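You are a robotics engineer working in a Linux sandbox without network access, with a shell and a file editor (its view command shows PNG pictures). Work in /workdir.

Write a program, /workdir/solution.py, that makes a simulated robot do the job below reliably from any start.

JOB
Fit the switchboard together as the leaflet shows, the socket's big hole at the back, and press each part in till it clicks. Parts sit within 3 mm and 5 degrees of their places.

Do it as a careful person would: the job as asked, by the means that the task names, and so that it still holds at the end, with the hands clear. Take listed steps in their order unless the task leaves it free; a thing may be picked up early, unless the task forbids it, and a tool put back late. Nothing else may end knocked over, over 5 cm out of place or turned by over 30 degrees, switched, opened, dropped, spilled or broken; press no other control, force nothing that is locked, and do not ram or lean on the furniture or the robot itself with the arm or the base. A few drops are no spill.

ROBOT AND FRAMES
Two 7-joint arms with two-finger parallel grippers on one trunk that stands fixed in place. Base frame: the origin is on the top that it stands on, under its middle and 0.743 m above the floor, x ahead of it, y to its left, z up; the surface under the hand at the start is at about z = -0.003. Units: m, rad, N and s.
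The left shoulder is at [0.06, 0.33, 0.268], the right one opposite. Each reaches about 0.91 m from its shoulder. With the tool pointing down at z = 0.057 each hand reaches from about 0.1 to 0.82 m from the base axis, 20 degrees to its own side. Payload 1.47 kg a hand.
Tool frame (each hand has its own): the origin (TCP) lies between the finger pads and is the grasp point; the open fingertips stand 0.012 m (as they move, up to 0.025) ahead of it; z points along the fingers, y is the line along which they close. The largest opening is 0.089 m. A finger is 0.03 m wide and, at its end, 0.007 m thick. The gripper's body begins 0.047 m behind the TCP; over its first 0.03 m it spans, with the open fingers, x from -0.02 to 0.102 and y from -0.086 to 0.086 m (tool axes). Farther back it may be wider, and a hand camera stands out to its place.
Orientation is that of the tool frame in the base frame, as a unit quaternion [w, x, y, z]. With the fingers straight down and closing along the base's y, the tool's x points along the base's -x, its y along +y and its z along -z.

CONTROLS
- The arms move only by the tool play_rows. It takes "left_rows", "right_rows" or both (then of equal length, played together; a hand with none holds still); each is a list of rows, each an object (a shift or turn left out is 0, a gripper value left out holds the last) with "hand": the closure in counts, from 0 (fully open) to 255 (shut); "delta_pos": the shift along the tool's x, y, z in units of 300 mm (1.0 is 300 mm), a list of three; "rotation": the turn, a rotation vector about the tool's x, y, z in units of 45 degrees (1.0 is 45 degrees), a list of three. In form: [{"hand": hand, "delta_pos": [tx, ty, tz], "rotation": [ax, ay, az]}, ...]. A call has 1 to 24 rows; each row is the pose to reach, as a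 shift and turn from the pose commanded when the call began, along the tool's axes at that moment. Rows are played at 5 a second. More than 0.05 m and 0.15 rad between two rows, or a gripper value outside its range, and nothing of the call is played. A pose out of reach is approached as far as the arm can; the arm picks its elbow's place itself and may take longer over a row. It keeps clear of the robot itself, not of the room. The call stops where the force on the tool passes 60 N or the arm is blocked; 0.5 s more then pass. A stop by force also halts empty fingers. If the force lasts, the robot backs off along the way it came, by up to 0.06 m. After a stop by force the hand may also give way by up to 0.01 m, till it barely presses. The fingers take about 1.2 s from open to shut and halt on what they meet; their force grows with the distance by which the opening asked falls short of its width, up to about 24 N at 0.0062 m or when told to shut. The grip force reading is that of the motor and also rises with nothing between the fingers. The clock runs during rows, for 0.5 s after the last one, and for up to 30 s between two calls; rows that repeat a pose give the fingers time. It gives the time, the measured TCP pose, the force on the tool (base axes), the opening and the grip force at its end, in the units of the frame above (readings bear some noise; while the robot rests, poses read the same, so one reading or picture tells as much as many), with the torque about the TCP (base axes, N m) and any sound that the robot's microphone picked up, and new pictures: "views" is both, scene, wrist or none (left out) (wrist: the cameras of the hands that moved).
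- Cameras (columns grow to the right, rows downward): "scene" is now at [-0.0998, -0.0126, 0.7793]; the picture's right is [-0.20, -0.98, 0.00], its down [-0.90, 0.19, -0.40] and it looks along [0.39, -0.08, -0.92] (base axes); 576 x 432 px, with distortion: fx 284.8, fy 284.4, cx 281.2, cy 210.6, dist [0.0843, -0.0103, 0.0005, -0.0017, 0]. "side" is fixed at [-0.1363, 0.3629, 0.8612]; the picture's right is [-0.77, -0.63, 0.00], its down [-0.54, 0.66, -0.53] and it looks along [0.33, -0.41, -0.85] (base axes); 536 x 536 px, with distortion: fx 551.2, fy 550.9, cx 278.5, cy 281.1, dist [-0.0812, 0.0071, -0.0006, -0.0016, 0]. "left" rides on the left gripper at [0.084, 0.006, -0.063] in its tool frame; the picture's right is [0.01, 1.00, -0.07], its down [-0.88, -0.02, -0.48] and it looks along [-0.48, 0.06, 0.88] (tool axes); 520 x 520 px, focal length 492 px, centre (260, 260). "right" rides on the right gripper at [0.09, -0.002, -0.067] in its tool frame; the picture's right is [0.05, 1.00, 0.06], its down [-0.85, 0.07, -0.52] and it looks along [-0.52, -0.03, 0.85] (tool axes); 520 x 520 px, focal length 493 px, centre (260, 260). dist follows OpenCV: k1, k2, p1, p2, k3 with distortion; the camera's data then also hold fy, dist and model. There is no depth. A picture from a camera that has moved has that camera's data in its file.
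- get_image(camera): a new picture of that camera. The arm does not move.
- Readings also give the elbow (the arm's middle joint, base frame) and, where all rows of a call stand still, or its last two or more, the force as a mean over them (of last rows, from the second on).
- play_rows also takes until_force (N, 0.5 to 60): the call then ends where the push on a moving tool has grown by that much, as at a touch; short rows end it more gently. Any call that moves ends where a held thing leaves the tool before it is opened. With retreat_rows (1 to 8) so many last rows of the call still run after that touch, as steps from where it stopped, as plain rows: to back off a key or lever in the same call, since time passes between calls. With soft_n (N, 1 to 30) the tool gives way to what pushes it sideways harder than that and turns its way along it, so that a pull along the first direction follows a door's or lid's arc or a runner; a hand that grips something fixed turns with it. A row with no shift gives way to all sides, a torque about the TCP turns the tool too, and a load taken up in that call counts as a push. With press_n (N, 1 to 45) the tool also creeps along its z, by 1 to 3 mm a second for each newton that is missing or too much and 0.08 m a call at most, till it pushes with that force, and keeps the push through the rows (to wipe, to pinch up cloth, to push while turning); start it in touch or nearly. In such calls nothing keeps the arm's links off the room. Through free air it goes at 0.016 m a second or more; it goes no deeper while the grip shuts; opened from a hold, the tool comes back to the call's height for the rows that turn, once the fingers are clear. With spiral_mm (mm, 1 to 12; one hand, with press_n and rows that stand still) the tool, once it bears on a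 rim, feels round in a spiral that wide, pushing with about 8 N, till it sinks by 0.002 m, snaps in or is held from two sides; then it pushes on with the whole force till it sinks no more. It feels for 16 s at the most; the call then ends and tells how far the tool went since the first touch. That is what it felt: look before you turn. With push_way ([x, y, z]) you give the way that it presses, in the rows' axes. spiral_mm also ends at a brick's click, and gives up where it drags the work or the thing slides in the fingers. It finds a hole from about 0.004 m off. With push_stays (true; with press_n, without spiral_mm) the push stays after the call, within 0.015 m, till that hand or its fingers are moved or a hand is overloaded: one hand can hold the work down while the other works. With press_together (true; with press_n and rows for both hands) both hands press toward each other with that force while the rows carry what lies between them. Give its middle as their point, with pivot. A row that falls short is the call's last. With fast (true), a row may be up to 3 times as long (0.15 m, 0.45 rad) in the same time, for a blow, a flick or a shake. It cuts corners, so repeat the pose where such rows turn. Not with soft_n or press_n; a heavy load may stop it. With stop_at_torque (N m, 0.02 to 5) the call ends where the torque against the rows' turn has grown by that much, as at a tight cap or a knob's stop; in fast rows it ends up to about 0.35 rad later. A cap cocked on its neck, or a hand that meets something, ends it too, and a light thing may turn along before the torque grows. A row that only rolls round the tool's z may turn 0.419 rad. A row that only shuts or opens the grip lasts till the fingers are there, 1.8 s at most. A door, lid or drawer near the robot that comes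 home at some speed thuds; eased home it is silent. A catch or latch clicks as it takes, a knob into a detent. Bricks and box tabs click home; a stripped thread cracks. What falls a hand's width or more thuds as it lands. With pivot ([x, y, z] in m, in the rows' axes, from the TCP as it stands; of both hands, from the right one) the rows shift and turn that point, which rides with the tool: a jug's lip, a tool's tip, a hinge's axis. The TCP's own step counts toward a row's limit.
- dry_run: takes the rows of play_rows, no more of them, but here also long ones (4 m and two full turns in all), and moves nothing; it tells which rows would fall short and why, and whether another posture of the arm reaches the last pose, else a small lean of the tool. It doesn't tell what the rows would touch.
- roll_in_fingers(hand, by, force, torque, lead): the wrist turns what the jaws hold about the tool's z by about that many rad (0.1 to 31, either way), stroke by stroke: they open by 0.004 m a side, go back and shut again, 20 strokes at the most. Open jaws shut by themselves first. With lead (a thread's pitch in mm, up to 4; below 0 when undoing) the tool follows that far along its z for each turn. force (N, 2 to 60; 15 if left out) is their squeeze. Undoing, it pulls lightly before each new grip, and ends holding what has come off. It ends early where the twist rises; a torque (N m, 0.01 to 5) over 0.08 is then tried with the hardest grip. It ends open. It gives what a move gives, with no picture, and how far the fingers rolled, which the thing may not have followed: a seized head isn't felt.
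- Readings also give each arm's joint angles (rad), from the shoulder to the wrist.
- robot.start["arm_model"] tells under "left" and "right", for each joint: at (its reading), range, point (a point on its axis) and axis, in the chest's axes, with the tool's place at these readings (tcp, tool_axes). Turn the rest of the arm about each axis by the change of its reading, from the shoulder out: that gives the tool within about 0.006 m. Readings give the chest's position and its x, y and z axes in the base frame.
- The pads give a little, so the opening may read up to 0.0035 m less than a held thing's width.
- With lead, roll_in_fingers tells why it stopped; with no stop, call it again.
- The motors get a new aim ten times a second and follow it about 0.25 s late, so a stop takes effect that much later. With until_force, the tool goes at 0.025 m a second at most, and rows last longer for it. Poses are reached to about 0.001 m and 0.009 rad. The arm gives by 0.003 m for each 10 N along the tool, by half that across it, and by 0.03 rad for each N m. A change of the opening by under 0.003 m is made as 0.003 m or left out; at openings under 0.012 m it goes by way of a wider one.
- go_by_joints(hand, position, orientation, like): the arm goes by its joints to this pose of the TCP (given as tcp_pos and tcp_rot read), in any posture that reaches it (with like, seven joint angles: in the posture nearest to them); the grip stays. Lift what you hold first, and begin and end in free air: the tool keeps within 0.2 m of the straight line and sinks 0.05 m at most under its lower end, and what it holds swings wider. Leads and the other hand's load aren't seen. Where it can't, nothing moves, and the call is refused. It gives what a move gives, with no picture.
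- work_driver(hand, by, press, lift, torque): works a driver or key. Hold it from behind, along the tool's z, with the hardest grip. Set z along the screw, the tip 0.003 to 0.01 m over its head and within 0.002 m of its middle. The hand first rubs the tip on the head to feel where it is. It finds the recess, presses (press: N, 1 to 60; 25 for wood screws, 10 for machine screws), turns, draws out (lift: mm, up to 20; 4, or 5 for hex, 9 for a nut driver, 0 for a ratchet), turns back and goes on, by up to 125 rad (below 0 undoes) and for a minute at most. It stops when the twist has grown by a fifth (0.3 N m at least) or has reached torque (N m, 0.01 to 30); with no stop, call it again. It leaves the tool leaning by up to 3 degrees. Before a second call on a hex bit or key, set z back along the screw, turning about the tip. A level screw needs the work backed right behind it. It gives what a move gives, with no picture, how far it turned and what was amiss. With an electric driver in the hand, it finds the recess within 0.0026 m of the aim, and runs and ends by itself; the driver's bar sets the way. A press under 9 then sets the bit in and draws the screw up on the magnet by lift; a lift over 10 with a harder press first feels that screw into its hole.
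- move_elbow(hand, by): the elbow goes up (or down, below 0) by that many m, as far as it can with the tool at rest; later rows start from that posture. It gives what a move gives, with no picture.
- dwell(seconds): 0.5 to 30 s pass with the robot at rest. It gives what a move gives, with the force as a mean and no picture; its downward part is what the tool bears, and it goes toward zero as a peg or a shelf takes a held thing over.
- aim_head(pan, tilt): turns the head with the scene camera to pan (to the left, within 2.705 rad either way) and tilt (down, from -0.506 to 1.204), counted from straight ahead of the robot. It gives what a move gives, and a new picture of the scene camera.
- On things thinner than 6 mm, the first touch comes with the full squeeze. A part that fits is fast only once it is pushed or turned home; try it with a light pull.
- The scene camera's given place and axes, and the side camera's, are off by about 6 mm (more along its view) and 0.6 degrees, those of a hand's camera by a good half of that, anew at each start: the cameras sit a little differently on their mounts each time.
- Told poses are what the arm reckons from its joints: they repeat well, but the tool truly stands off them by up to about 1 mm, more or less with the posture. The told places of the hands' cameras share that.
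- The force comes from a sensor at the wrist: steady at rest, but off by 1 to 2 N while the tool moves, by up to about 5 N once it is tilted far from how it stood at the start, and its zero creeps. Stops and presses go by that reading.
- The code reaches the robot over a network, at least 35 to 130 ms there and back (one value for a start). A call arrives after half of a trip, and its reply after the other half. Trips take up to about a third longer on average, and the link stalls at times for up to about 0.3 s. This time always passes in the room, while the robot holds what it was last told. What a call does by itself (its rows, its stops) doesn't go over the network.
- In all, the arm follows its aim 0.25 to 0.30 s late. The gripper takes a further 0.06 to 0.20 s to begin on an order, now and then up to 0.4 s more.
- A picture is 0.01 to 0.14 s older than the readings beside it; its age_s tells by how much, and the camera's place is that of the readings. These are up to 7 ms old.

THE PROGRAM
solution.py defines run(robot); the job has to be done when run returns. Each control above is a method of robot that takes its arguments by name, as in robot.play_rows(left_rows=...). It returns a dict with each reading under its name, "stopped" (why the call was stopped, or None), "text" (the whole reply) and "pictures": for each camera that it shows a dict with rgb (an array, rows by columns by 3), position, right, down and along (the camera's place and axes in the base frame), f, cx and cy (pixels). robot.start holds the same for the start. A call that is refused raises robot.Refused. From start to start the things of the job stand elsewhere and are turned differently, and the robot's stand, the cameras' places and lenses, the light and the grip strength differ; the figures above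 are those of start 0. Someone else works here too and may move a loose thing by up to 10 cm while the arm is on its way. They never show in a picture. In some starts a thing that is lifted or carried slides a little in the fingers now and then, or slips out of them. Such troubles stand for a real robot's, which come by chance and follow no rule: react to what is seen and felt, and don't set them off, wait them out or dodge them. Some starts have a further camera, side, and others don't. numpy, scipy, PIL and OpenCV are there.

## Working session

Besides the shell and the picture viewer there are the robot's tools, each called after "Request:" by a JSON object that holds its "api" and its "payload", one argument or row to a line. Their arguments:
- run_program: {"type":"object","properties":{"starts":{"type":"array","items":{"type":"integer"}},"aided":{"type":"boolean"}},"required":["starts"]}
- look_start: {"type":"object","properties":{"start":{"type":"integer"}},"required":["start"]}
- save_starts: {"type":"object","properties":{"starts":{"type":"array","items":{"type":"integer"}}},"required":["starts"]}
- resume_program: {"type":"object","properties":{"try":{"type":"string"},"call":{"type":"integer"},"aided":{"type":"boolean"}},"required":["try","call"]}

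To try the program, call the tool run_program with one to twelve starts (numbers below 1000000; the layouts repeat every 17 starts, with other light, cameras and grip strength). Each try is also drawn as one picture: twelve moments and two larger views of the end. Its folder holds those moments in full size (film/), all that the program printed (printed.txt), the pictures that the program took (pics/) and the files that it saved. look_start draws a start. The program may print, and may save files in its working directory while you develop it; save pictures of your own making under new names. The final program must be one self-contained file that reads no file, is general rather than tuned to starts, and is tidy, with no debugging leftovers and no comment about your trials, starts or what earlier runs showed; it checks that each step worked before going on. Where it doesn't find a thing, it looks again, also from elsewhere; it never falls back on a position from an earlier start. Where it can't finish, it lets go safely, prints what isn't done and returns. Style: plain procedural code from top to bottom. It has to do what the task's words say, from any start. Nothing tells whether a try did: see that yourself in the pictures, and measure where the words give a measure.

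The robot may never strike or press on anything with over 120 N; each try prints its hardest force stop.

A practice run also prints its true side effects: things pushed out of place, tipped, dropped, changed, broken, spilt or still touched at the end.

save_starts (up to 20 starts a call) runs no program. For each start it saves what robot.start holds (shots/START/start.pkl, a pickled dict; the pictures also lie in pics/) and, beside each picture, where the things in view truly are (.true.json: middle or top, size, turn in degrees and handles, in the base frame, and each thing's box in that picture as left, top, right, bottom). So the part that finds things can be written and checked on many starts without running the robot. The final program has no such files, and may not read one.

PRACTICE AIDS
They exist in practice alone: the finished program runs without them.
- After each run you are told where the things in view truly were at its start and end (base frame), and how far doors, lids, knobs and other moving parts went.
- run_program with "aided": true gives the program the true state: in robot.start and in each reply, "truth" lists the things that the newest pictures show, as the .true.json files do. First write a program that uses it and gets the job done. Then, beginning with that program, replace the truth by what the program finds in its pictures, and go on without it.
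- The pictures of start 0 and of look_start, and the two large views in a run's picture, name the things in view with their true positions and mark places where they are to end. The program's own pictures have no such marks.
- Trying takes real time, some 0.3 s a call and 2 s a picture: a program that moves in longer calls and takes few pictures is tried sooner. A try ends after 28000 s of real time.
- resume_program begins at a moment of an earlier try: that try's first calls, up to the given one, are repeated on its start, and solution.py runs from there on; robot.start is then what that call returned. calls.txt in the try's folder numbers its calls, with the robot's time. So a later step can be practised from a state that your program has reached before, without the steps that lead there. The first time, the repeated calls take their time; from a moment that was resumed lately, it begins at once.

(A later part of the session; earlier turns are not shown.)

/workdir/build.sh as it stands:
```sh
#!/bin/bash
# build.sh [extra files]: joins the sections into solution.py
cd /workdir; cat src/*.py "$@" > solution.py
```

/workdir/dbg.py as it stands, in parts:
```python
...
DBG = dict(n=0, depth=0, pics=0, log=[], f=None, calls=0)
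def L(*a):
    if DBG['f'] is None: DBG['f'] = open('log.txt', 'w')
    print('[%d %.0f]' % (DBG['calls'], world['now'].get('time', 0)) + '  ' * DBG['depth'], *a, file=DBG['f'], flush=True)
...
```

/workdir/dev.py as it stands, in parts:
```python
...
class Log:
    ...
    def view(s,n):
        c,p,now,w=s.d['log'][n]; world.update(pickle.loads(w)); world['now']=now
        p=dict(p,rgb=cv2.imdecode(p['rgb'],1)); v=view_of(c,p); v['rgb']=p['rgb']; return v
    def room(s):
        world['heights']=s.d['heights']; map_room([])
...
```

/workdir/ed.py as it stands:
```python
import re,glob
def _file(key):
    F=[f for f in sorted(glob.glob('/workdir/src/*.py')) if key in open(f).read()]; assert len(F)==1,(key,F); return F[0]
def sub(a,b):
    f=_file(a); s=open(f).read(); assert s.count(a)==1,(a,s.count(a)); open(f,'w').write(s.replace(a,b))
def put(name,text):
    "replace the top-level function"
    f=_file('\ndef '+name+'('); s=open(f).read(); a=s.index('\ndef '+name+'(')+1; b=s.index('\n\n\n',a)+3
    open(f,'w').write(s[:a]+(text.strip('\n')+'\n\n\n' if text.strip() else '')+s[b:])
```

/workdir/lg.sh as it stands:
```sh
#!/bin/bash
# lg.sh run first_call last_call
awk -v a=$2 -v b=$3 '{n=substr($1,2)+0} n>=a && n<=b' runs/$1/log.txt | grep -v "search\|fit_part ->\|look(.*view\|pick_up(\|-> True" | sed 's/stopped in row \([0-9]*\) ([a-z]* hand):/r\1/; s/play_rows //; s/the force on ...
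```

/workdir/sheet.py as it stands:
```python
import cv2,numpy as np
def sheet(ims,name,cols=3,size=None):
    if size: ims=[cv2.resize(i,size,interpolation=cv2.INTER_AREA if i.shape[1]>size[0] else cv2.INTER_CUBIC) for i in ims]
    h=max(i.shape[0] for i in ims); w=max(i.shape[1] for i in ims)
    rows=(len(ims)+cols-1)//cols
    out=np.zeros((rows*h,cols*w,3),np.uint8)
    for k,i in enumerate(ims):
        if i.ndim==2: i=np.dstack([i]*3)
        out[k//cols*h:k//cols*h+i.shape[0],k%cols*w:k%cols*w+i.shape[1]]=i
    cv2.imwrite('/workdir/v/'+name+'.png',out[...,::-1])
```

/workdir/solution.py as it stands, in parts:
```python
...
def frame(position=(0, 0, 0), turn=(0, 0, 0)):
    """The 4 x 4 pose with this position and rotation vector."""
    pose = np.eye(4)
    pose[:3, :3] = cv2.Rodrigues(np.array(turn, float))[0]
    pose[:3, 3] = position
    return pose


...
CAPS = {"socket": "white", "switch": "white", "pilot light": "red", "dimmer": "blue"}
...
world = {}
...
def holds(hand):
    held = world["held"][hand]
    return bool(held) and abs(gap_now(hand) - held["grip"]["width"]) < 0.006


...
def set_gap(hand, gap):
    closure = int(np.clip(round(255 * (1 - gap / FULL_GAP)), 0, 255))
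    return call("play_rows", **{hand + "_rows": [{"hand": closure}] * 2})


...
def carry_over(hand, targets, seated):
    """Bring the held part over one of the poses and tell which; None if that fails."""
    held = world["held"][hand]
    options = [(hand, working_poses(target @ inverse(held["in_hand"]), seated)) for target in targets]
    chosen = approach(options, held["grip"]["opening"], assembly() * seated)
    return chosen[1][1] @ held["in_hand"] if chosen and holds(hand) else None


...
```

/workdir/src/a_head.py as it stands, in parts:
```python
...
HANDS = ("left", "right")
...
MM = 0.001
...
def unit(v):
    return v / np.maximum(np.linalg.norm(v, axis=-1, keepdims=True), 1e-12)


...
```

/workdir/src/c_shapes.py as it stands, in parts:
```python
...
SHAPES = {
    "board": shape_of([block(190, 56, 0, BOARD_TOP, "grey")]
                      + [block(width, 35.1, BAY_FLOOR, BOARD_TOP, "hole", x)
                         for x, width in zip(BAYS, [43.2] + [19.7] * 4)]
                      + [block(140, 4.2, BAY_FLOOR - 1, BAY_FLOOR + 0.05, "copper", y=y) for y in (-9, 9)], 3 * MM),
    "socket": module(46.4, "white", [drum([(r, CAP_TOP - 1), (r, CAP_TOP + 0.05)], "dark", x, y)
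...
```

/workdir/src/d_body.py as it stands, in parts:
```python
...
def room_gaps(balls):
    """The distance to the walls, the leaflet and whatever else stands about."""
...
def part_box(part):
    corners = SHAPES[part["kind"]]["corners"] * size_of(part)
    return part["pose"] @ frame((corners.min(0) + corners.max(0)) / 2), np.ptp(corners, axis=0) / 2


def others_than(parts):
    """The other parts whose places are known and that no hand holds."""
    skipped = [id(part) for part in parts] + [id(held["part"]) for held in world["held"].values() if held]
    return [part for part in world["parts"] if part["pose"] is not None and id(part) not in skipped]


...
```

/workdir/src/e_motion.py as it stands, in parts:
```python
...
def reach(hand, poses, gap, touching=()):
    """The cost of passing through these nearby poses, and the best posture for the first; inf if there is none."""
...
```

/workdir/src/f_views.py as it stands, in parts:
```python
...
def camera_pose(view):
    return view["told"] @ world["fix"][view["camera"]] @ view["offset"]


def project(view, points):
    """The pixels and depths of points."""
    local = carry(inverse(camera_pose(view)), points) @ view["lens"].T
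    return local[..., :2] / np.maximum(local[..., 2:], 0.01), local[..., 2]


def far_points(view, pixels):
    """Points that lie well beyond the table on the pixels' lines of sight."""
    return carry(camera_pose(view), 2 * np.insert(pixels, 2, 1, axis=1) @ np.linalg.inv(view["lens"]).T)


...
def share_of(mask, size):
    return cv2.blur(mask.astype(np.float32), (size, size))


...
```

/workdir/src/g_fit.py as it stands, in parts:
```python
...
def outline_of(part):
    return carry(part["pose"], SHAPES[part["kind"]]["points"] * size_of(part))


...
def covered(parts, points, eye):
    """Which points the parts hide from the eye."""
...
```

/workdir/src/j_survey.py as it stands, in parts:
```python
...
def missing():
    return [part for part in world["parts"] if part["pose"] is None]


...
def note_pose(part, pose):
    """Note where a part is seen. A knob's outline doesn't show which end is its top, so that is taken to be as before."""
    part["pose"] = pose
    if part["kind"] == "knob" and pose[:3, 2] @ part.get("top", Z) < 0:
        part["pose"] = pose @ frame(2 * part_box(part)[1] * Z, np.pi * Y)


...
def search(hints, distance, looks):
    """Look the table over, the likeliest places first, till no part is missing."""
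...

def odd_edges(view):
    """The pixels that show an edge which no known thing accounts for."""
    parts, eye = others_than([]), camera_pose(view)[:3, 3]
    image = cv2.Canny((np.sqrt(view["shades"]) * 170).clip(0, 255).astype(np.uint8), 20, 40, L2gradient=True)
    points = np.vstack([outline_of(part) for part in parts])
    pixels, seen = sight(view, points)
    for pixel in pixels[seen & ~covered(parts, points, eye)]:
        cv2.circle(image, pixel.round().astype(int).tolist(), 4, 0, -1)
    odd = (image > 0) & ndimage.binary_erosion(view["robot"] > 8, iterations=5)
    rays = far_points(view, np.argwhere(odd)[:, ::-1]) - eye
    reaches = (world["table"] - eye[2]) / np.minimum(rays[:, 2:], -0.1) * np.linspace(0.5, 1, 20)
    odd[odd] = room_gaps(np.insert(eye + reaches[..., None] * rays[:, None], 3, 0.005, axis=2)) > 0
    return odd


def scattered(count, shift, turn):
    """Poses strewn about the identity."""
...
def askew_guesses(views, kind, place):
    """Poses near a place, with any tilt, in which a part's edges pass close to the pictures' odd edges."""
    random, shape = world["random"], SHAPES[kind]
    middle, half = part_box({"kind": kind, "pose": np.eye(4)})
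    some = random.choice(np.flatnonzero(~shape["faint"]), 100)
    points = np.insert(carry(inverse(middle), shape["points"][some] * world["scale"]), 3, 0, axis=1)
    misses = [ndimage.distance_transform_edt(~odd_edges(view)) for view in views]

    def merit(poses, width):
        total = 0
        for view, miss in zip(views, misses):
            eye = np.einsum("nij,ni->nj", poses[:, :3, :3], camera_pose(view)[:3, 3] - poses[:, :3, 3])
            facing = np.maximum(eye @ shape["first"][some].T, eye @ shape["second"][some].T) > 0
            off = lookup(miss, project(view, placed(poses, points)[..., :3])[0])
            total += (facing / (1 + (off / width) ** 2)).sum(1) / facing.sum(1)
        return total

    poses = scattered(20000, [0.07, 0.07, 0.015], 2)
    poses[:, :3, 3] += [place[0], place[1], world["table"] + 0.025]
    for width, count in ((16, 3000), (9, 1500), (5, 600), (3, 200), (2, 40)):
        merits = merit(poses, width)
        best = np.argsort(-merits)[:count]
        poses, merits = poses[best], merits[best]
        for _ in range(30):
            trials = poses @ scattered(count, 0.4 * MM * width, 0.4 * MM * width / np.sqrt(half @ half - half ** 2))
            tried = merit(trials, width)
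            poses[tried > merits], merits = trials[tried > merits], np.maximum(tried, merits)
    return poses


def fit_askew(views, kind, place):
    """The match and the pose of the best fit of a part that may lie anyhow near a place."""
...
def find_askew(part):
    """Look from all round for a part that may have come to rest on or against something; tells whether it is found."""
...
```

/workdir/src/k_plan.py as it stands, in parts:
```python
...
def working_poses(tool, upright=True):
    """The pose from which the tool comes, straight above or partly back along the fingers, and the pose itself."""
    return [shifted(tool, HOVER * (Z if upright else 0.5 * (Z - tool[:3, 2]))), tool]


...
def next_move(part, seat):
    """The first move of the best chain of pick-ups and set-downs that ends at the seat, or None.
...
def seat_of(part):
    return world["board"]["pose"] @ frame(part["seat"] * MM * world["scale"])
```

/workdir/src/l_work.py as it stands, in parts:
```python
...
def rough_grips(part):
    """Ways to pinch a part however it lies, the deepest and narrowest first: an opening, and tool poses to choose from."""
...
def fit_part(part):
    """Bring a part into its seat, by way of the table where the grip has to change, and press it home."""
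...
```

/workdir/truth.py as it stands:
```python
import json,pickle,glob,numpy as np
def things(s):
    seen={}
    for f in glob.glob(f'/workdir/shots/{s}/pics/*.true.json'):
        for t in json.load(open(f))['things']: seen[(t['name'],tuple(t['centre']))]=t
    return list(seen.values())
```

```bash
cd /workdir && cat > exp9.py <<'E'


_insert = insert
def insert(hand, target):
    part = world['held'][hand]['part']
    rng = DBG.setdefault('rng', np.random.default_rng(int(world['scale'] * 1e4)))
    first, part['tossed'] = not part.get('tossed'), True
    if not first or (part['kind'] in CAPS and rng.random() < 0.5): return _insert(hand, target)
    off = target @ frame([rng.uniform(-.04, .04), rng.uniform(-.025, .025), rng.uniform(0, .03)], rng.normal(0, .3) * Z)
    if carry_over(hand, [off], True) is None: return _insert(hand, target) if holds(hand) else False
    L('TOSS', part['kind'])
    set_gap(hand, world['held'][hand]['grip']['opening'] + 0.006)
    return False
E
./build.sh dbg.py exp9.py && python -c "import ast;ast.parse(open('solution.py').read())" && grep -n "def find_askew\|def fish_out\|def fit_askew\|stray" src/*.py
```

```text
src/e_motion.py:123:    strays = np.linalg.norm(path - np.linspace(path[0], path[-1], 15), axis=1).max() > 0.15
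src/e_motion.py:124:    if not strays and path[:, 2].min() > path[[0, -1], 2].min() - 0.03:
src/j_survey.py:246:def fit_askew(views, kind, place):
src/j_survey.py:267:def find_askew(part):
src/l_work.py:89:    """Whether the fingertips have strayed from where they were to hold the part."""
src/l_work.py:199:def fish_out(part):
```

Request:
{"api": "run_program", "payload": {
  "starts": [11,12,14,9,16,6]
}}

```text
start 11: the program ran to its end; ended at 602 s after 328 calls; force stops 0; side effects: none; picture: runs/021_start11/film.png
truly, at the start (base frame, m): switchboard back middle [0.233, -0.19, 0.014], turned -75.0 degrees; socket module middle [0.216, -0.361, 0.013], turned 124.0 degrees; switch module middle [0.376, 0.202, 0.009], turned -158.0 degrees; switch module middle [0.351, -0.181, 0.009], turned -12.0 degrees; pilot light module middle [0.227, 0.016, 0.009], turned 142.0 degrees; dimmer module middle [0.442, 0.176, 0.009], turned 61.0 degrees; cover plate middle [0.377, -0.004, 0.002], turned 88.0 degrees; dimmer knob middle [0.275, -0.325, 0.005], turned 134.0 degrees; switchboard leaflet middle [0.549, -0.196, 0.133], turned -101.0 degrees; green ledger middle [0.435, 0.421, 0.021], turned -41.0 degrees
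truly, at the end (base frame, m): 
CRASH ~~~~~~~~~~~~~~~~~~~
ValueError: operands could not be broadcast together with shapes (0,) (40,4,4)

start 12: the program ran to its end; ended at 227 s after 106 calls; force stops 0; side effects: none; picture: runs/021_start12/film.png
truly, at the start (base frame, m): switchboard back middle [0.191, -0.018, 0.011], turned -95.0 degrees; socket module middle [0.328, -0.213, 0.01], turned 144.0 degrees; switch module middle [0.22, 0.145, 0.006], turned 55.0 degrees; switch module middle [0.194, -0.176, 0.006], turned 118.0 degrees; pilot light module middle [0.323, 0.154, 0.006], turned 6.0 degrees; dimmer module middle [0.083, 0.188, 0.007], turned 127.0 degrees; cover plate middle [0.334, -0.009, 0.0], turned 82.0 degrees; dimmer knob middle [0.131, 0.056, 0.003], turned -90.0 degrees; switchboard leaflet middle [0.512, -0.034, 0.123], turned -96.0 degrees; green ledger middle [0.413, 0.465, 0.066], turned -112.0 degrees; black ledger middle [0.283, -0.458, 0.018], turned -53.0 degrees
truly, at the end (base frame, m): switchboard back middle [0.191, -0.018, 0.011], turned -94.0 degrees; socket module middle [0.198, 0.035, 0.039], turned -174.0 degrees; switch module middle [0.22, 0.145, 0.006], turned 55.0 degrees; switch module middle [0.194, -0.176, 0.006], turned 118.0 degrees; pilot light module middle [0.323, 0.154, 0.006], turned 6.0 degrees; dimmer module middle [0.083, 0.188, 0.007], turned 127.0 degrees; cover plate middle [0.334, -0.009, 0.0], turned 82.0 degrees; dimmer knob middle [0.131, 0.056, 0.003], turned -90.0 degrees; switchboard leaflet middle [0.512, -0.034, 0.123], turned -96.0 degrees
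CRASH ~~~~~~~~~~~~~~~~~~~
ValueError: operands could not be broadcast together with shapes (0,) (40,4,4)

start 14: the program ran to its end; ended at 262 s after 128 calls; force stops 0; side effects: sb6 switch was dropped, not set down; picture: runs/021_start14/film.png
truly, at the start (base frame, m): switchboard back middle [0.162, -0.071, 0.012], turned -79.0 degrees; socket module middle [0.273, -0.283, 0.011], turned -115.0 degrees; switch module middle [0.308, -0.1, 0.007], turned 140.0 degrees; switch module middle [0.281, -0.166, 0.007], turned -78.0 degrees; pilot light module middle [0.187, 0.086, 0.007], turned -9.0 degrees; dimmer module middle [0.237, 0.286, 0.008], turned 134.0 degrees; cover plate middle [0.326, 0.04, 0.001], turned -90.0 degrees; dimmer knob middle [0.174, -0.202, 0.004], turned -95.0 degrees; switchboard leaflet middle [0.508, 0.023, 0.137], turned -90.0 degrees; black ledger middle [0.379, -0.473, 0.075], turned 70.0 degrees
truly, at the end (base frame, m): switchboard back middle [0.162, -0.071, 0.012], turned -79.0 degrees; socket module middle [0.153, -0.028, 0.022], turned -79.0 degrees; switch module middle [0.308, -0.1, 0.007], turned 140.0 degrees; switch module middle [0.163, -0.082, 0.034], turned -79.0 degrees; pilot light module middle [0.187, 0.086, 0.007], turned -9.0 degrees; dimmer module middle [0.237, 0.286, 0.008], turned 134.0 degrees; cover plate middle [0.326, 0.04, 0.001], turned -90.0 degrees; dimmer knob middle [0.174, -0.202, 0.004], turned -95.0 degrees; switchboard leaflet middle [0.508, 0.023, 0.137], turned -90.0 degrees
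CRASH ~~~~~~~~~~~~~~~~~~~
ValueError: operands could not be broadcast together with shapes (0,) (40,4,4)

start 9: the program ran to its end; ended at 214 s after 107 calls; force stops 0; side effects: none; picture: runs/021_start9/film.png
truly, at the start (base frame, m): switchboard back middle [0.401, -0.335, 0.01], turned 98.0 degrees; socket module middle [0.141, -0.444, 0.009], turned 144.0 degrees; switch module middle [0.277, -0.377, 0.005], turned 19.0 degrees; switch module middle [0.423, -0.615, 0.005], turned -166.0 degrees; pilot light module middle [0.15, -0.129, 0.005], turned 33.0 degrees; dimmer module middle [0.4, -0.122, 0.005], turned 49.0 degrees; cover plate middle [0.498, -0.297, -0.002], turned -91.0 degrees; dimmer knob middle [0.379, -0.528, 0.001], turned 89.0 degrees; green ledger middle [0.484, 0.211, 0.102], turned -133.0 degrees; switchboard leaflet middle [0.663, -0.211, 0.126], turned -95.0 degrees; black ledger middle [0.577, -0.775, 0.102], turned -106.0 degrees
truly, at the end (base frame, m): switchboard back middle [0.401, -0.335, 0.01], turned 98.0 degrees; socket module middle [0.405, -0.347, 0.043], turned 107.0 degrees; switch module middle [0.277, -0.377, 0.005], turned 19.0 degrees; switch module middle [0.423, -0.615, 0.005], turned -166.0 degrees; pilot light module middle [0.15, -0.129, 0.005], turned 33.0 degrees; dimmer module middle [0.4, -0.122, 0.005], turned 49.0 degrees; cover plate middle [0.498, -0.297, -0.002], turned -91.0 degrees; dimmer knob middle [0.379, -0.528, 0.001], turned 89.0 degrees; switchboard leaflet middle [0.663, -0.211, 0.126], turned -95.0 degrees
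CRASH ~~~~~~~~~~~~~~~~~~~
ValueError: operands could not be broadcast together with shapes (0,) (40,4,4)

start 16: the program ran to its end; ended at 516 s after 277 calls; force stops 0; side effects: none; picture: runs/021_start16/film.png
truly, at the start (base frame, m): switchboard back middle [0.19, 0.095, 0.006], turned -93.0 degrees; socket module middle [0.069, 0.079, 0.005], turned 114.0 degrees; switch module middle [0.082, -0.076, 0.001], turned -135.0 degrees; switch module middle [0.157, -0.149, 0.001], turned 111.0 degrees; pilot light module middle [0.242, 0.325, 0.001], turned 152.0 degrees; dimmer module middle [0.166, 0.253, 0.002], turned 178.0 degrees; cover plate middle [0.281, 0.045, -0.005], turned -87.0 degrees; dimmer knob middle [0.344, -0.104, -0.002], turned -151.0 degrees; switchboard leaflet middle [0.525, 0.091, 0.114], turned -88.0 degrees; green ledger middle [0.369, 0.595, 0.015], turned -128.0 degrees
truly, at the end (base frame, m): switchboard back middle [0.19, 0.095, 0.006], turned -93.0 degrees; socket module middle [0.192, 0.14, 0.017], turned -93.0 degrees; switch module middle [0.19, 0.084, 0.018], turned -93.0 degrees; switch module middle [0.19, 0.106, 0.018], turned -93.0 degrees; pilot light module middle [0.189, 0.061, 0.018], turned -93.0 degrees; dimmer module middle [0.215, -0.14, 0.002], turned -32.0 degrees; cover plate middle [0.281, 0.045, -0.005], turned -87.0 degrees; dimmer knob middle [0.344, -0.104, -0.002], turned -151.0 degrees; switchboard leaflet middle [0.525, 0.091, 0.114], turned -88.0 degrees
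CRASH ~~~~~~~~~~~~~~~~~~~
ValueError: operands could not be broadcast together with shapes (0,) (40,4,4)

start 6: the program ran to its end; ended at 291 s after 150 calls; force stops 0; side effects: none; picture: runs/021_start6/film.png
truly, at the start (base frame, m): switchboard back middle [0.24, -0.142, 0.008], turned -82.0 degrees; socket module middle [0.187, -0.372, 0.007], turned 27.0 degrees; switch module middle [0.408, 0.096, 0.002], turned -85.0 degrees; switch module middle [0.416, -0.327, 0.002], turned 135.0 degrees; pilot light module middle [0.119, -0.161, 0.002], turned 161.0 degrees; dimmer module middle [0.209, 0.025, 0.003], turned 70.0 degrees; cover plate middle [0.326, -0.054, -0.004], turned -85.0 degrees; dimmer knob middle [0.208, -0.279, -0.001], turned -1.0 degrees; switchboard leaflet middle [0.574, -0.065, 0.118], turned -80.0 degrees
truly, at the end (base frame, m): switchboard back middle [0.241, -0.143, 0.008], turned -82.0 degrees; socket module middle [0.235, -0.096, 0.019], turned -82.0 degrees; switch module middle [0.222, -0.109, 0.051], turned -85.0 degrees; switch module middle [0.416, -0.327, 0.002], turned 135.0 degrees; pilot light module middle [0.119, -0.161, 0.002], turned 161.0 degrees; dimmer module middle [0.209, 0.025, 0.003], turned 70.0 degrees; cover plate middle [0.326, -0.054, -0.004], turned -85.0 degrees; dimmer knob middle [0.208, -0.279, -0.001], turned -1.0 degrees; switchboard leaflet middle [0.574, -0.065, 0.118], turned -80.0 degrees
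CRASH ~~~~~~~~~~~~~~~~~~~
ValueError: operands could not be broadcast together with shapes (0,) (40,4,4)
```

```bash
cd /workdir && export OMP_NUM_THREADS=1 && python - <<'E'
from ed import *
sub('''np.maximum(tried, merits)
    return poses
''','''np.maximum(tried, merits)
    return list(poses)
''')
E
cat > st.sh <<'E'
for d in runs/$1_start*; do echo == $d $(tail -1 $d/printed.txt | cut -c1-50); grep "TOSS\|stray_cloud\|fish_out ->\|Error\|fit_part(\|insert ->\|press_home -> F\|drag ->\|find_askew(\|pick_up -> F\|set_down ->\|find_board -> N" $d/log.txt | sed 's/  */ /g; s/^\[\([0-9]*\) [0-9]*\]/\1/; s/fit_part/#/; s/ -> /:/; s/True/T/; s/False/F/; s/stray_cloud/askew/; s/TOSS.*/TOSS/' | tr '\n' ';' | cut -c1-${2:-900}; echo; done
E
./st.sh 021; ./lg.sh 021_start16 236 277 130 | grep -v "look(" | head -30
cat > t29.py <<'E'
from dev import *
ims=[]
for run in sys.argv[2:]:
    l=Log(run); n=len(l.d['log']); V=[l.view(i) for i in range(n-5,n)]; l.room(); p=missing()[0]; t=time.time()
    m,pose=fit_askew(V,p['kind'],p['last']); note_pose(p,pose); mv=next_move(p,seat_of(p))
    g=next((gap for gap,tools in rough_grips(p) if min(reach(h,working_poses(T),gap,[p])[0] for h in HANDS for T in tools)<np.inf),None)
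    print(run,p['kind'],'%.0fs %.2f'%(time.time()-t,m),part_box(p)[0][:3,3].round(3),mv and mv['moves'],g,flush=True)
E
python t29.py a 021_start11 021_start12 021_start14 > o0.txt 2>&1 & python t29.py b 021_start9 021_start16 021_start6; wait; cat o0.txt
```

```text
== runs/021_start11
46 #(socket);69 insert:T;81 #(switch);104 set_down:T;122 TOSS;160 insert:T;171 #(switch);195 set_down:T;207 pick_up:F;235 press_home:F;256 insert:T;266 #(pilot light);291 TOSS;309 find_askew(pilot light); all(#(part) for part in world["parts"][1:]); all(#(part) for part in world["parts"][1:]); if not (search({}, 0.3, 2 + len(missing())) or all([find_askew(part) for part in missing()])):; m, pose = _fit_askew(views, kind, place); L('askew', len(views), '%.2f' % m, pose[:3, 3].round(3), 'tilt %d' % np.degrees(np.arccos(pose[2, 2].clip(-1, 1))));ValueError: operands could not be broadcast together with shapes (0,) (40,4,4) ;

== runs/021_start12
57 #(socket);70 TOSS;91 find_askew(socket); all(#(part) for part in world["parts"][1:]); all(#(part) for part in world["parts"][1:]); if not (search({}, 0.3, 2 + len(missing())) or all([find_askew(part) for part in missing()])):; m, pose = _fit_askew(views, kind, place); L('askew', len(views), '%.2f' % m, pose[:3, 3].round(3), 'tilt %d' % np.degrees(np.arccos(pose[2, 2].clip(-1, 1))));ValueError: operands could not be broadcast together with shapes (0,) (40,4,4) ;

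== runs/021_start14
45 #(socket);69 insert:T;81 #(switch);95 TOSS;106 press_home:F;113 find_askew(switch); all(#(part) for part in world["parts"][1:]); all(#(part) for part in world["parts"][1:]); if not (search({}, 0.3, 2 + len(missing())) or all([find_askew(part) for part in missing()])):; m, pose = _fit_askew(views, kind, place); L('askew', len(views), '%.2f' % m, pose[:3, 3].round(3), 'tilt %d' % np.degrees(np.arccos(pose[2, 2].clip(-1, 1))));ValueError: operands could not be broadcast together with shapes (0,) (40,4,4) ;

== runs/021_start16
49 #(socket);68 insert:T;81 #(switch);104 set_down:T;130 insert:T;141 #(switch);160 fish_out:T;183 insert:T;194 #(pilot light);215 insert:T;226 #(dimmer);246 TOSS;262 find_askew(dimmer); all(#(part) for part in world["parts"][1:]); all(#(part) for part in world["parts"][1:]); if not (search({}, 0.3, 2 + len(missing())) or all([find_askew(part) for part in missing()])):; m, pose = _fit_askew(views, kind, place); L('askew', len(views), '%.2f' % m, pose[:3, 3].round(3), 'tilt %d' % np.degrees(np.arccos(pose[2, 2].clip(-1, 1))));ValueError: operands could not be broadcast together with shapes (0,) (40,4,4) ;

== runs/021_start6
43 #(socket);66 insert:T;77 #(switch);90 fish_out:T;114 TOSS;135 find_askew(switch); all(#(part) for part in world["parts"][1:]); all(#(part) for part in world["parts"][1:]); if not (search({}, 0.3, 2 + len(missing())) or all([find_askew(part) for part in missing()])):; m, pose = _fit_askew(views, kind, place); L('askew', len(views), '%.2f' % m, pose[:3, 3].round(3), 'tilt %d' % np.degrees(np.arccos(pose[2, 2].clip(-1, 1))));ValueError: operands could not be broadcast together with shapes (0,) (40,4,4) ;

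== runs/021_start9
58 #(socket);76 TOSS;92 find_askew(socket); all(#(part) for part in world["parts"][1:]); all(#(part) for part in world["parts"][1:]); if not (search({}, 0.3, 2 + len(missing())) or all([find_askew(part) for part in missing()])):; m, pose = _fit_askew(views, kind, place); L('askew', len(views), '%.2f' % m, pose[:3, 3].round(3), 'tilt %d' % np.degrees(np.arccos(pose[2, 2].clip(-1, 1))));ValueError: operands could not be broadcast together with shapes (0,) (40,4,4) ;

[239 459] track v38 dimmer 1 m0.86 mm [ 0.6 0.3 -0.1] deg [0. 0. 0.] 
[241 464] lower(right, [0.185 0.2517 0.02 ]) -> 0.0001
[244 467] REFUSED go_by_joints it found no way there; nothing moved
[246 474] TOSS dimmer
[249 478] find_board()
[253 483] track v39 board 5 m0.91 mm [-0. -0. 0.1] deg [0. 0. 0.] 
[253 483] find_board -> view39
[253 483] look_in_seat(view39, dimmer)
[253 483] look_in_seat -> None
[256 490] track v40 cover 1 m0.94 mm [0.7 0.3 0.5] deg [ 0. 0. -0.] 
[256 490] adopt dim:None
[259 495] adopt dim:None
[262 498] adopt dim:None
[262 498] find_askew(dimmer)
[277 516] Traceback (most recent call last):
[277 516] real 497 cpu 88
021_start9 socket 73s 0.33 [ 0.408 -0.329  0.032] None 0.0652591823536957
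021_start16 dimmer 11s 0.87 [ 0.217 -0.141  0.002] 1 0.05449698943878421
021_start6 switch 87s 0.73 [ 0.222 -0.109  0.051] 1 0.03945135845076744
021_start11 pilot light 12s 0.86 [ 0.25  -0.352  0.014] 3 0.03969458931551995
021_start12 socket 11s 0.86 [0.198 0.035 0.039] None 0.055491885703373024
021_start14 switch 11s 0.88 [ 0.164 -0.081  0.034] None 0.03744830651962916
```

```bash
cd /workdir && export OMP_NUM_THREADS=1 && ./lg.sh 021_start9 76 107 130 | head -20; cat > t30.py <<'E'
from dev import *
l=Log(sys.argv[1]); n=int(sys.argv[2]) if len(sys.argv)>2 else len(l.d['log']); V=[l.view(i) for i in range(n-5,n)]; l.room(); p=missing()[0]; ims=[]
for v in V:
    I=(v['shades']*170).clip(0,255); I[odd_edges(v)]=[255,0,255]; uv=project(v,p['last'])[0]
    ims.append(cv2.warpAffine(np.uint8(I),np.array([[1.,0,110-int(uv[0])],[0,1,110-int(uv[1])]]),(220,220)))
sheet(ims,'a',5)
E
python t30.py 021_start9
```

```text
[76 166] TOSS socket
[79 171] find_board()
[83 176] track v16 board 1 m0.87 mm [0. 0. 0.1] deg [0. 0. 0.] 
[83 176] find_board -> view16
[83 176] look_in_seat(view16, socket)
[83 176] look_in_seat -> None
[86 180] adopt soc:None
[89 185] track v18 switch 1 m0.91 mm [ 0. 0.3 -0. ] deg [-0. 0. -0.1] 
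[89 185] track v18 knob 1 m0.98 mm [-0.4 0.3 -0. ] deg [0. 0. 0.] 
[89 185] adopt soc:None
[92 194] adopt soc:None
[92 194] find_askew(socket)
[107 214] Traceback (most recent call last):
[107 214] real 224 cpu 59
```

View /workdir/v/a.png

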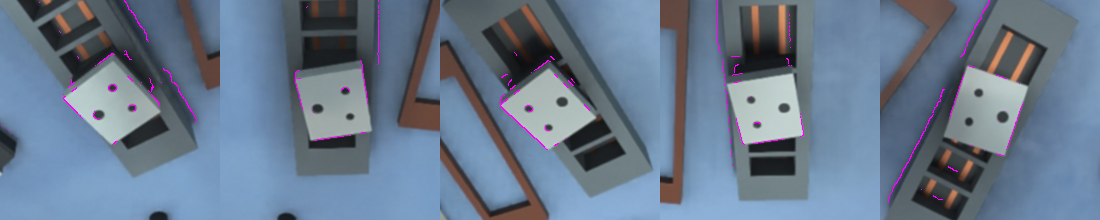

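```bash
cd /workdir && export OMP_NUM_THREADS=1 && python - <<'E'
from ed import *
put('odd_edges','''
def odd_edges(view):
    """The pixels that show an edge which no known thing accounts for."""
    parts, eye = others_than([]), camera_pose(view)[:3, 3]
    image = (np.sqrt(view["shades"]) * 170).clip(0, 255).astype(np.uint8)
    odd = (cv2.Canny(image, 14, 30, L2gradient=True) > 0) & ndimage.binary_erosion(view["robot"] > 8, iterations=5)
    pixels, across = np.argwhere(odd)[:, ::-1], unit(np.dstack(np.gradient(image.mean(2))[::-1])[odd])
    points = np.vstack([outline_of(part) for part in parts])
    tangents = np.vstack([SHAPES[part["kind"]]["tangents"] @ part["pose"][:3, :3].T for part in parts])
    known, ahead = project(view, np.array([points, points + MM * tangents])[:, ~covered(parts, points, eye)])[0]
    on_part = ((cdist(pixels, known) < 4.5) & (np.abs(across @ unit(ahead - known).T) < 0.2)).any(1)
    rays = far_points(view, pixels) - eye
    shares = (world["table"] - eye[2]) / np.minimum(rays[:, 2:], -0.1) * np.linspace(0.5, 1, 20)
    odd[odd] = ~on_part & (room_gaps(np.insert(eye + shares[..., None] * rays[:, None], 3, 0.005, axis=2)) > 0)
    return odd & (share_of(odd, 7) > 0.09)
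''')
sub('search({}, 0.3, 2 + len(missing()))','search({}, 0.3, 4 + len(missing()))')
E
cat > t29.py <<'E'
from dev import *
ag=askew_guesses; N=[0]
def askew_guesses(*a): N[0]+=1; return ag(*a)
for a in sys.argv[1:]:
    run,_,k=a.partition(':'); l=Log(run); n=l.d['clouds'][int(k)][0] if k else len(l.d['log']); V=[l.view(i) for i in range(n-5,n)]; l.room(); p=missing()[0]; out=[]
    for rep in range(2):
        t=time.time(); N[0]=0; m,pose=fit_askew(V,p['kind'],l.d['clouds'][int(k)][1] if k else p['last']); out.append('r%d %.0fs %.2f'%(N[0],time.time()-t,m))
    print(a,p['kind'],out,flush=True)
E
python t29.py 021_start9 021_start6 020_start14:0 020_start14:3 > o0.txt 2>&1 & python t29.py 020_start12:4 020_start12:3 021_start14 021_start12 ; wait; cat o0.txt
```

```text
020_start12:4 socket ['r0 10s 0.92', 'r0 10s 0.92']
020_start12:3 switch ['r0 73s 0.81', 'r0 78s 0.80']
021_start14 switch ['r0 11s 0.90', 'r0 11s 0.89']
021_start12 socket ['r0 11s 0.86', 'r0 12s 0.86']
021_start9 socket ['r0 11s 0.88', 'r0 11s 0.88']
021_start6 switch ['r0 72s 0.73', 'r0 79s 0.73']
020_start14:0 socket ['r0 44s 0.92', 'r0 63s 0.92']
020_start14:3 knob ['r0 44s 0.33', 'r0 43s 0.28']
```

```bash
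cd /workdir && ./build.sh dbg.py exp9.py && python -c "import ast;ast.parse(open('solution.py').read())" && sed -i 's/| sed .s\/  \*\/ \/g;/| grep "^\\[\\|Error" &/' st.sh && cat st.sh | cut -c1-330
```

```text
for d in runs/$1_start*; do echo == $d $(tail -1 $d/printed.txt | cut -c1-50); grep "TOSS\|stray_cloud\|fish_out ->\|Error\|fit_part(\|insert ->\|press_home -> F\|drag ->\|find_askew(\|pick_up -> F\|set_down ->\|find_board -> N" $d/log.txt | grep "^\[\|Error" | sed 's/  */ /g; s/^\[\([0-9]*\) [0-9]*\]/\1/; s/fit_part/#/; s/ -> /
```

Request:
{"api": "run_program", "payload": {
  "starts": [11,12,14,9,16,6]
}}

```text
start 11: the program ran to its end; ended at 1311 s after 672 calls; force stops 0; side effects: none; picture: runs/022_start11/film.png
truly, at the start (base frame, m): switchboard back middle [0.233, -0.19, 0.014], turned -75.0 degrees; socket module middle [0.216, -0.361, 0.013], turned 124.0 degrees; switch module middle [0.376, 0.202, 0.009], turned -158.0 degrees; switch module middle [0.351, -0.181, 0.009], turned -12.0 degrees; pilot light module middle [0.227, 0.016, 0.009], turned 142.0 degrees; dimmer module middle [0.442, 0.176, 0.009], turned 61.0 degrees; cover plate middle [0.377, -0.004, 0.002], turned 88.0 degrees; dimmer knob middle [0.275, -0.325, 0.005], turned 134.0 degrees; switchboard leaflet middle [0.549, -0.196, 0.133], turned -101.0 degrees; green ledger middle [0.435, 0.421, 0.021], turned -41.0 degrees
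truly, at the end (base frame, m): switchboard back middle [0.224, -0.171, 0.014], turned -78.0 degrees; socket module middle [0.215, -0.123, 0.025], turned -79.0 degrees; switch module middle [0.227, -0.183, 0.026], turned 102.0 degrees; switch module middle [0.222, -0.159, 0.026], turned -78.0 degrees; pilot light module middle [0.231, -0.207, 0.026], turned -78.0 degrees; dimmer module middle [0.236, -0.231, 0.03], turned 102.0 degrees; cover plate middle [0.224, -0.171, 0.035], turned 101.0 degrees; dimmer knob middle [0.236, -0.231, 0.049], turned -94.0 degrees
The switchboard is fitted together.

start 12: the program ran to its end; ended at 832 s after 409 calls; force stops 0; side effects: none; picture: runs/022_start12/film.png
truly, at the start (base frame, m): switchboard back middle [0.191, -0.018, 0.011], turned -95.0 degrees; socket module middle [0.328, -0.213, 0.01], turned 144.0 degrees; switch module middle [0.22, 0.145, 0.006], turned 55.0 degrees; switch module middle [0.194, -0.176, 0.006], turned 118.0 degrees; pilot light module middle [0.323, 0.154, 0.006], turned 6.0 degrees; dimmer module middle [0.083, 0.188, 0.007], turned 127.0 degrees; cover plate middle [0.334, -0.009, 0.0], turned 82.0 degrees; dimmer knob middle [0.131, 0.056, 0.003], turned -90.0 degrees; switchboard leaflet middle [0.512, -0.034, 0.123], turned -96.0 degrees; green ledger middle [0.413, 0.465, 0.066], turned -112.0 degrees; black ledger middle [0.283, -0.458, 0.018], turned -53.0 degrees
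truly, at the end (base frame, m): switchboard back middle [0.191, -0.017, 0.011], turned -94.0 degrees; socket module middle [0.195, 0.03, 0.023], turned -94.0 degrees; switch module middle [0.192, -0.005, 0.023], turned -94.0 degrees; switch module middle [0.19, -0.029, 0.023], turned 86.0 degrees; pilot light module middle [0.139, -0.286, 0.006], turned 157.0 degrees; dimmer module middle [0.083, 0.188, 0.007], turned 127.0 degrees; cover plate middle [0.334, -0.009, 0.0], turned 82.0 degrees; dimmer knob middle [0.131, 0.056, 0.003], turned -90.0 degrees
Not fitted: pilot light, dimmer, cover, knob

start 14: the program ran to its end; ended at 999 s after 506 calls; force stops 0; side effects: none; picture: runs/022_start14/film.png
truly, at the start (base frame, m): switchboard back middle [0.162, -0.071, 0.012], turned -79.0 degrees; socket module middle [0.273, -0.283, 0.011], turned -115.0 degrees; switch module middle [0.308, -0.1, 0.007], turned 140.0 degrees; switch module middle [0.281, -0.166, 0.007], turned -78.0 degrees; pilot light module middle [0.187, 0.086, 0.007], turned -9.0 degrees; dimmer module middle [0.237, 0.286, 0.008], turned 134.0 degrees; cover plate middle [0.326, 0.04, 0.001], turned -90.0 degrees; dimmer knob middle [0.174, -0.202, 0.004], turned -95.0 degrees; switchboard leaflet middle [0.508, 0.023, 0.137], turned -90.0 degrees; black ledger middle [0.379, -0.473, 0.075], turned 70.0 degrees
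truly, at the end (base frame, m): switchboard back middle [0.162, -0.072, 0.012], turned -79.0 degrees; socket module middle [0.153, -0.03, 0.022], turned -79.0 degrees; switch module middle [0.164, -0.083, 0.023], turned -79.0 degrees; switch module middle [0.16, -0.062, 0.023], turned -79.0 degrees; pilot light module middle [0.168, -0.105, 0.023], turned -79.0 degrees; dimmer module middle [0.173, -0.126, 0.026], turned -79.0 degrees; cover plate middle [0.162, -0.072, 0.031], turned -79.0 degrees; dimmer knob middle [0.262, -0.078, 0.005], turned 148.0 degrees; switchboard leaflet middle [0.508, 0.023, 0.137], turned -90.0 degrees; black ledger middle [0.379, -0.473, 0.075], turned 70.0 degrees
CRASH         ~~~^^^^^^^^^^^^^^^^^^^^^^^^^^^^^^^^^^^^^^^^^^^
ValueError: max() iterable argument is empty

start 9: the program ran to its end; ended at 1585 s after 760 calls; force stops 1, the hardest at 86 N; side effects: none; picture: runs/022_start9/film.png
truly, at the start (base frame, m): switchboard back middle [0.401, -0.335, 0.01], turned 98.0 degrees; socket module middle [0.141, -0.444, 0.009], turned 144.0 degrees; switch module middle [0.277, -0.377, 0.005], turned 19.0 degrees; switch module middle [0.423, -0.615, 0.005], turned -166.0 degrees; pilot light module middle [0.15, -0.129, 0.005], turned 33.0 degrees; dimmer module middle [0.4, -0.122, 0.005], turned 49.0 degrees; cover plate middle [0.498, -0.297, -0.002], turned -91.0 degrees; dimmer knob middle [0.379, -0.528, 0.001], turned 89.0 degrees; green ledger middle [0.484, 0.211, 0.102], turned -133.0 degrees; switchboard leaflet middle [0.663, -0.211, 0.126], turned -95.0 degrees; black ledger middle [0.577, -0.775, 0.102], turned -106.0 degrees
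truly, at the end (base frame, m): switchboard back middle [0.399, -0.333, 0.01], turned 99.0 degrees; socket module middle [0.407, -0.383, 0.022], turned 99.0 degrees; switch module middle [0.398, -0.321, 0.023], turned 99.0 degrees; switch module middle [0.401, -0.346, 0.023], turned 97.0 degrees; pilot light module middle [0.394, -0.296, 0.024], turned 99.0 degrees; dimmer module middle [0.39, -0.271, 0.027], turned 99.0 degrees; cover plate middle [0.399, -0.333, 0.032], turned -82.0 degrees; dimmer knob middle [0.39, -0.271, 0.046], turned -8.0 degrees
The switchboard is fitted together.

start 16: the program ran to its end; ended at 1428 s after 758 calls; force stops 0; side effects: none; picture: runs/022_start16/film.png
truly, at the start (base frame, m): switchboard back middle [0.19, 0.095, 0.006], turned -93.0 degrees; socket module middle [0.069, 0.079, 0.005], turned 114.0 degrees; switch module middle [0.082, -0.076, 0.001], turned -135.0 degrees; switch module middle [0.157, -0.149, 0.001], turned 111.0 degrees; pilot light module middle [0.242, 0.325, 0.001], turned 152.0 degrees; dimmer module middle [0.166, 0.253, 0.002], turned 178.0 degrees; cover plate middle [0.281, 0.045, -0.005], turned -87.0 degrees; dimmer knob middle [0.344, -0.104, -0.002], turned -151.0 degrees; switchboard leaflet middle [0.525, 0.091, 0.114], turned -88.0 degrees; green ledger middle [0.369, 0.595, 0.015], turned -128.0 degrees
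truly, at the end (base frame, m): switchboard back middle [0.194, 0.089, 0.006], turned -91.0 degrees; socket module middle [0.194, 0.134, 0.017], turned -91.0 degrees; switch module middle [0.194, 0.077, 0.018], turned 89.0 degrees; switch module middle [0.193, 0.1, 0.018], turned -91.0 degrees; pilot light module middle [0.193, 0.054, 0.018], turned 89.0 degrees; dimmer module middle [0.192, 0.032, 0.021], turned -91.0 degrees; cover plate middle [0.194, 0.089, 0.026], turned -91.0 degrees; dimmer knob middle [0.192, 0.032, 0.039], turned -121.0 degrees
The switchboard is fitted together.

start 6: the program ran to its end; ended at 2419 s after 1130 calls; force stops 5, the hardest at 100 N; side effects: none; picture: runs/022_start6/film.png
truly, at the start (base frame, m): switchboard back middle [0.24, -0.142, 0.008], turned -82.0 degrees; socket module middle [0.187, -0.372, 0.007], turned 27.0 degrees; switch module middle [0.408, 0.096, 0.002], turned -85.0 degrees; switch module middle [0.416, -0.327, 0.002], turned 135.0 degrees; pilot light module middle [0.119, -0.161, 0.002], turned 161.0 degrees; dimmer module middle [0.209, 0.025, 0.003], turned 70.0 degrees; cover plate middle [0.326, -0.054, -0.004], turned -85.0 degrees; dimmer knob middle [0.208, -0.279, -0.001], turned -1.0 degrees; switchboard leaflet middle [0.574, -0.065, 0.118], turned -80.0 degrees
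truly, at the end (base frame, m): switchboard back middle [0.31, -0.139, 0.008], turned -73.0 degrees; socket module middle [0.296, -0.093, 0.019], turned -73.0 degrees; switch module middle [0.307, -0.128, 0.02], turned -71.0 degrees; switch module middle [0.314, -0.151, 0.02], turned -73.0 degrees; pilot light module middle [0.32, -0.174, 0.02], turned -73.0 degrees; dimmer module middle [0.328, -0.196, 0.023], turned -73.0 degrees; cover plate middle [0.31, -0.139, 0.029], turned -73.0 degrees; dimmer knob middle [0.332, -0.313, -0.001], turned -9.0 degrees
Not fitted: knob
```

```bash
cd /workdir && ./st.sh 022 3000 | sed 's/\[[^]]*\] //g; s/find_askew([a-z ]*)/FA/g; s/set_down/sd/g; s/insert/in/g; s/pick_up/pu/g; s/fish_out/fo/g; s/press_home/ph/g; s/askew 5/ak/g' | cut -c1-1500; tail -22 runs/022_start14/log.txt | grep -v "\^\|~" | cut -c1-150 | tail -9
```

```text
== runs/022_start11 The switchboard is fitted together.
46 #(socket);63 TOSS;101 sd:T;121 sd:T;140 in:T;152 #(switch);171 sd:T;195 in:T;205 #(switch);228 sd:T;249 TOSS;260 ph:F;278 fo:T;312 in:T;330 #(pilot light);353 in:T;370 #(dimmer);388 TOSS;414 sd:T;438 in:T;449 #(cover);467 TOSS;489 FA;504 ak 0.80 tilt 176;513 fo:T;532 in:T;544 #(knob);562 TOSS;589 FA;604 ak 0.76 tilt 3;619 in:F;626 sd:T;648 in:T;661 ph:F;

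== runs/022_start12 Not fitted: pilot light, dimmer, cover, knob
50 #(socket);62 pu:F;78 TOSS;100 FA;115 ak 0.87 tilt 0;130 in:T;142 #(switch);161 TOSS;180 FA;195 ak 0.83 tilt 0;214 in:T;225 #(switch);243 TOSS;273 in:T;284 #(pilot light);312 TOSS;331 FA;346 ak 0.16 tilt 91;361 ak 0.15 tilt 83;376 ak -0.05 tilt 110;

== runs/022_start14
45 #(socket);63 TOSS;94 sd:T;116 sd:T;135 in:T;147 #(switch);171 in:T;183 #(switch);205 sd:T;230 in:T;242 #(pilot light);264 in:T;276 #(dimmer);310 in:T;322 #(cover);339 TOSS;361 FA;376 ak 0.90 tilt 59;376 fo:F;382 drag:T;400 in:F;407 sd:T;429 in:T;453 #(knob);471 TOSS;502 sd:T;ValueError: max() iterable argument is empty;

== runs/022_start16 The switchboard is fitted together.
59 #(socket);76 TOSS;107 sd:T;126 in:T;139 #(switch);163 sd:T;189 in:T;200 #(switch);217 fo:T;238 TOSS;268 sd:T;289 in:T;300 #(pilot light);321 TOSS;340 FA;355 ak 0.91 tilt 81;367 fo:T;383 FA;398 ak 0.85 tilt 81;407 fo:T;423 FA;447 ak 0.95 tilt 0;468 in:F;475 sd:T;497 in:T;508 #(dimmer);522 TOSS;554 in:T;565 #(cover);577 pu:F;599 TOSS;618 FA;634 ak 0.89 tilt 139;648 fo:T;668 in:T;681 #(knob);694 TOSS;713 FA;728 ak 0.93 tilt 1;743 in:T;

== runs/022_start6 Not fitted: knob
43 #(socket);60 TOSS;86 sd:T;109 in:T;121 #(switch);134 fo:T;160 in:T;173 #(switch);181 pu:F;197 pu:F;225 in:F;239 sd:T;270 in:T;282 #(pilot light);297 TOSS;318 ph:F;334 FA;349 ak 0.75 tilt 27;364 in:T;375 #(dimmer);404 in:T;416 #(cover);435 TOSS;464 in:T;476 #(knob);495 TOSS;526 sd:T;552 in:T;556 ph:F;575 FA;590 ak 0.77 tilt 149;611 in:F;619 sd:T;651 in:T;655 ph:F;674 FA;689 ak 0.59 tilt 173;704 ak 0.71 tilt 178;715 in:F;722 sd:T;745 in:T;769 ph:F;788 FA;803 ak 0.63 tilt 177;818 ak 0.69 tilt 177;829 in:F;836 sd:T;859 in:T;863 ph:F;882 FA;897 ak 0.61 tilt 172;912 ak 0.69 tilt 179;923 in:F;930 sd:T;953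 in:T;957 ph:F;976 FA;991 ak 0.64 tilt 175;1006 ak 0.70 tilt 1;1022 in:T;1056 ph:F;1083 in:T;1087 ph:F;1103 FA;1118 ak 0.77 tilt 37;1127 fo:T;

== runs/022_start9 The switchboard is fitted together.
54 #(socket);78 in:T;91 #(switch);108 TOSS;138 sd:F;181 in:T;195 #(switch);217 in:T;231 #(pilot light);255 sd:T;268 pu:F;292 in:T;305 #(dimmer);333 in:T;346 #(cover);360 TOSS;386 in:T;400 #(knob);413 TOSS;444 sd:T;475 in:F;483 sd:T;513 in:F;521 sd:T;551 in:F;559 sd:T;589 in:F;597 sd:T;614 in:F;652 in:F;660 sd:T;696 in:F;704 sd:T;721 in:F;745 in:T;

  File "solution.py", line 1917, in g
    try: r = f(*a, **k)
  File "solution.py", line 1285, in search
    adopt(wanted, sightings)
  File "solution.py", line 1957, in adopt
    _adopt(w, s); L('adopt', *['%s:%s' % (p['kind'][:3], None if p['pose'] is None else '%s/%.2f/%d' % (foot_of(p)[:2].round(3), max(m for m, q in s i
ValueError: max() iterable argument is empty

[506 999] real 986 cpu 157
```

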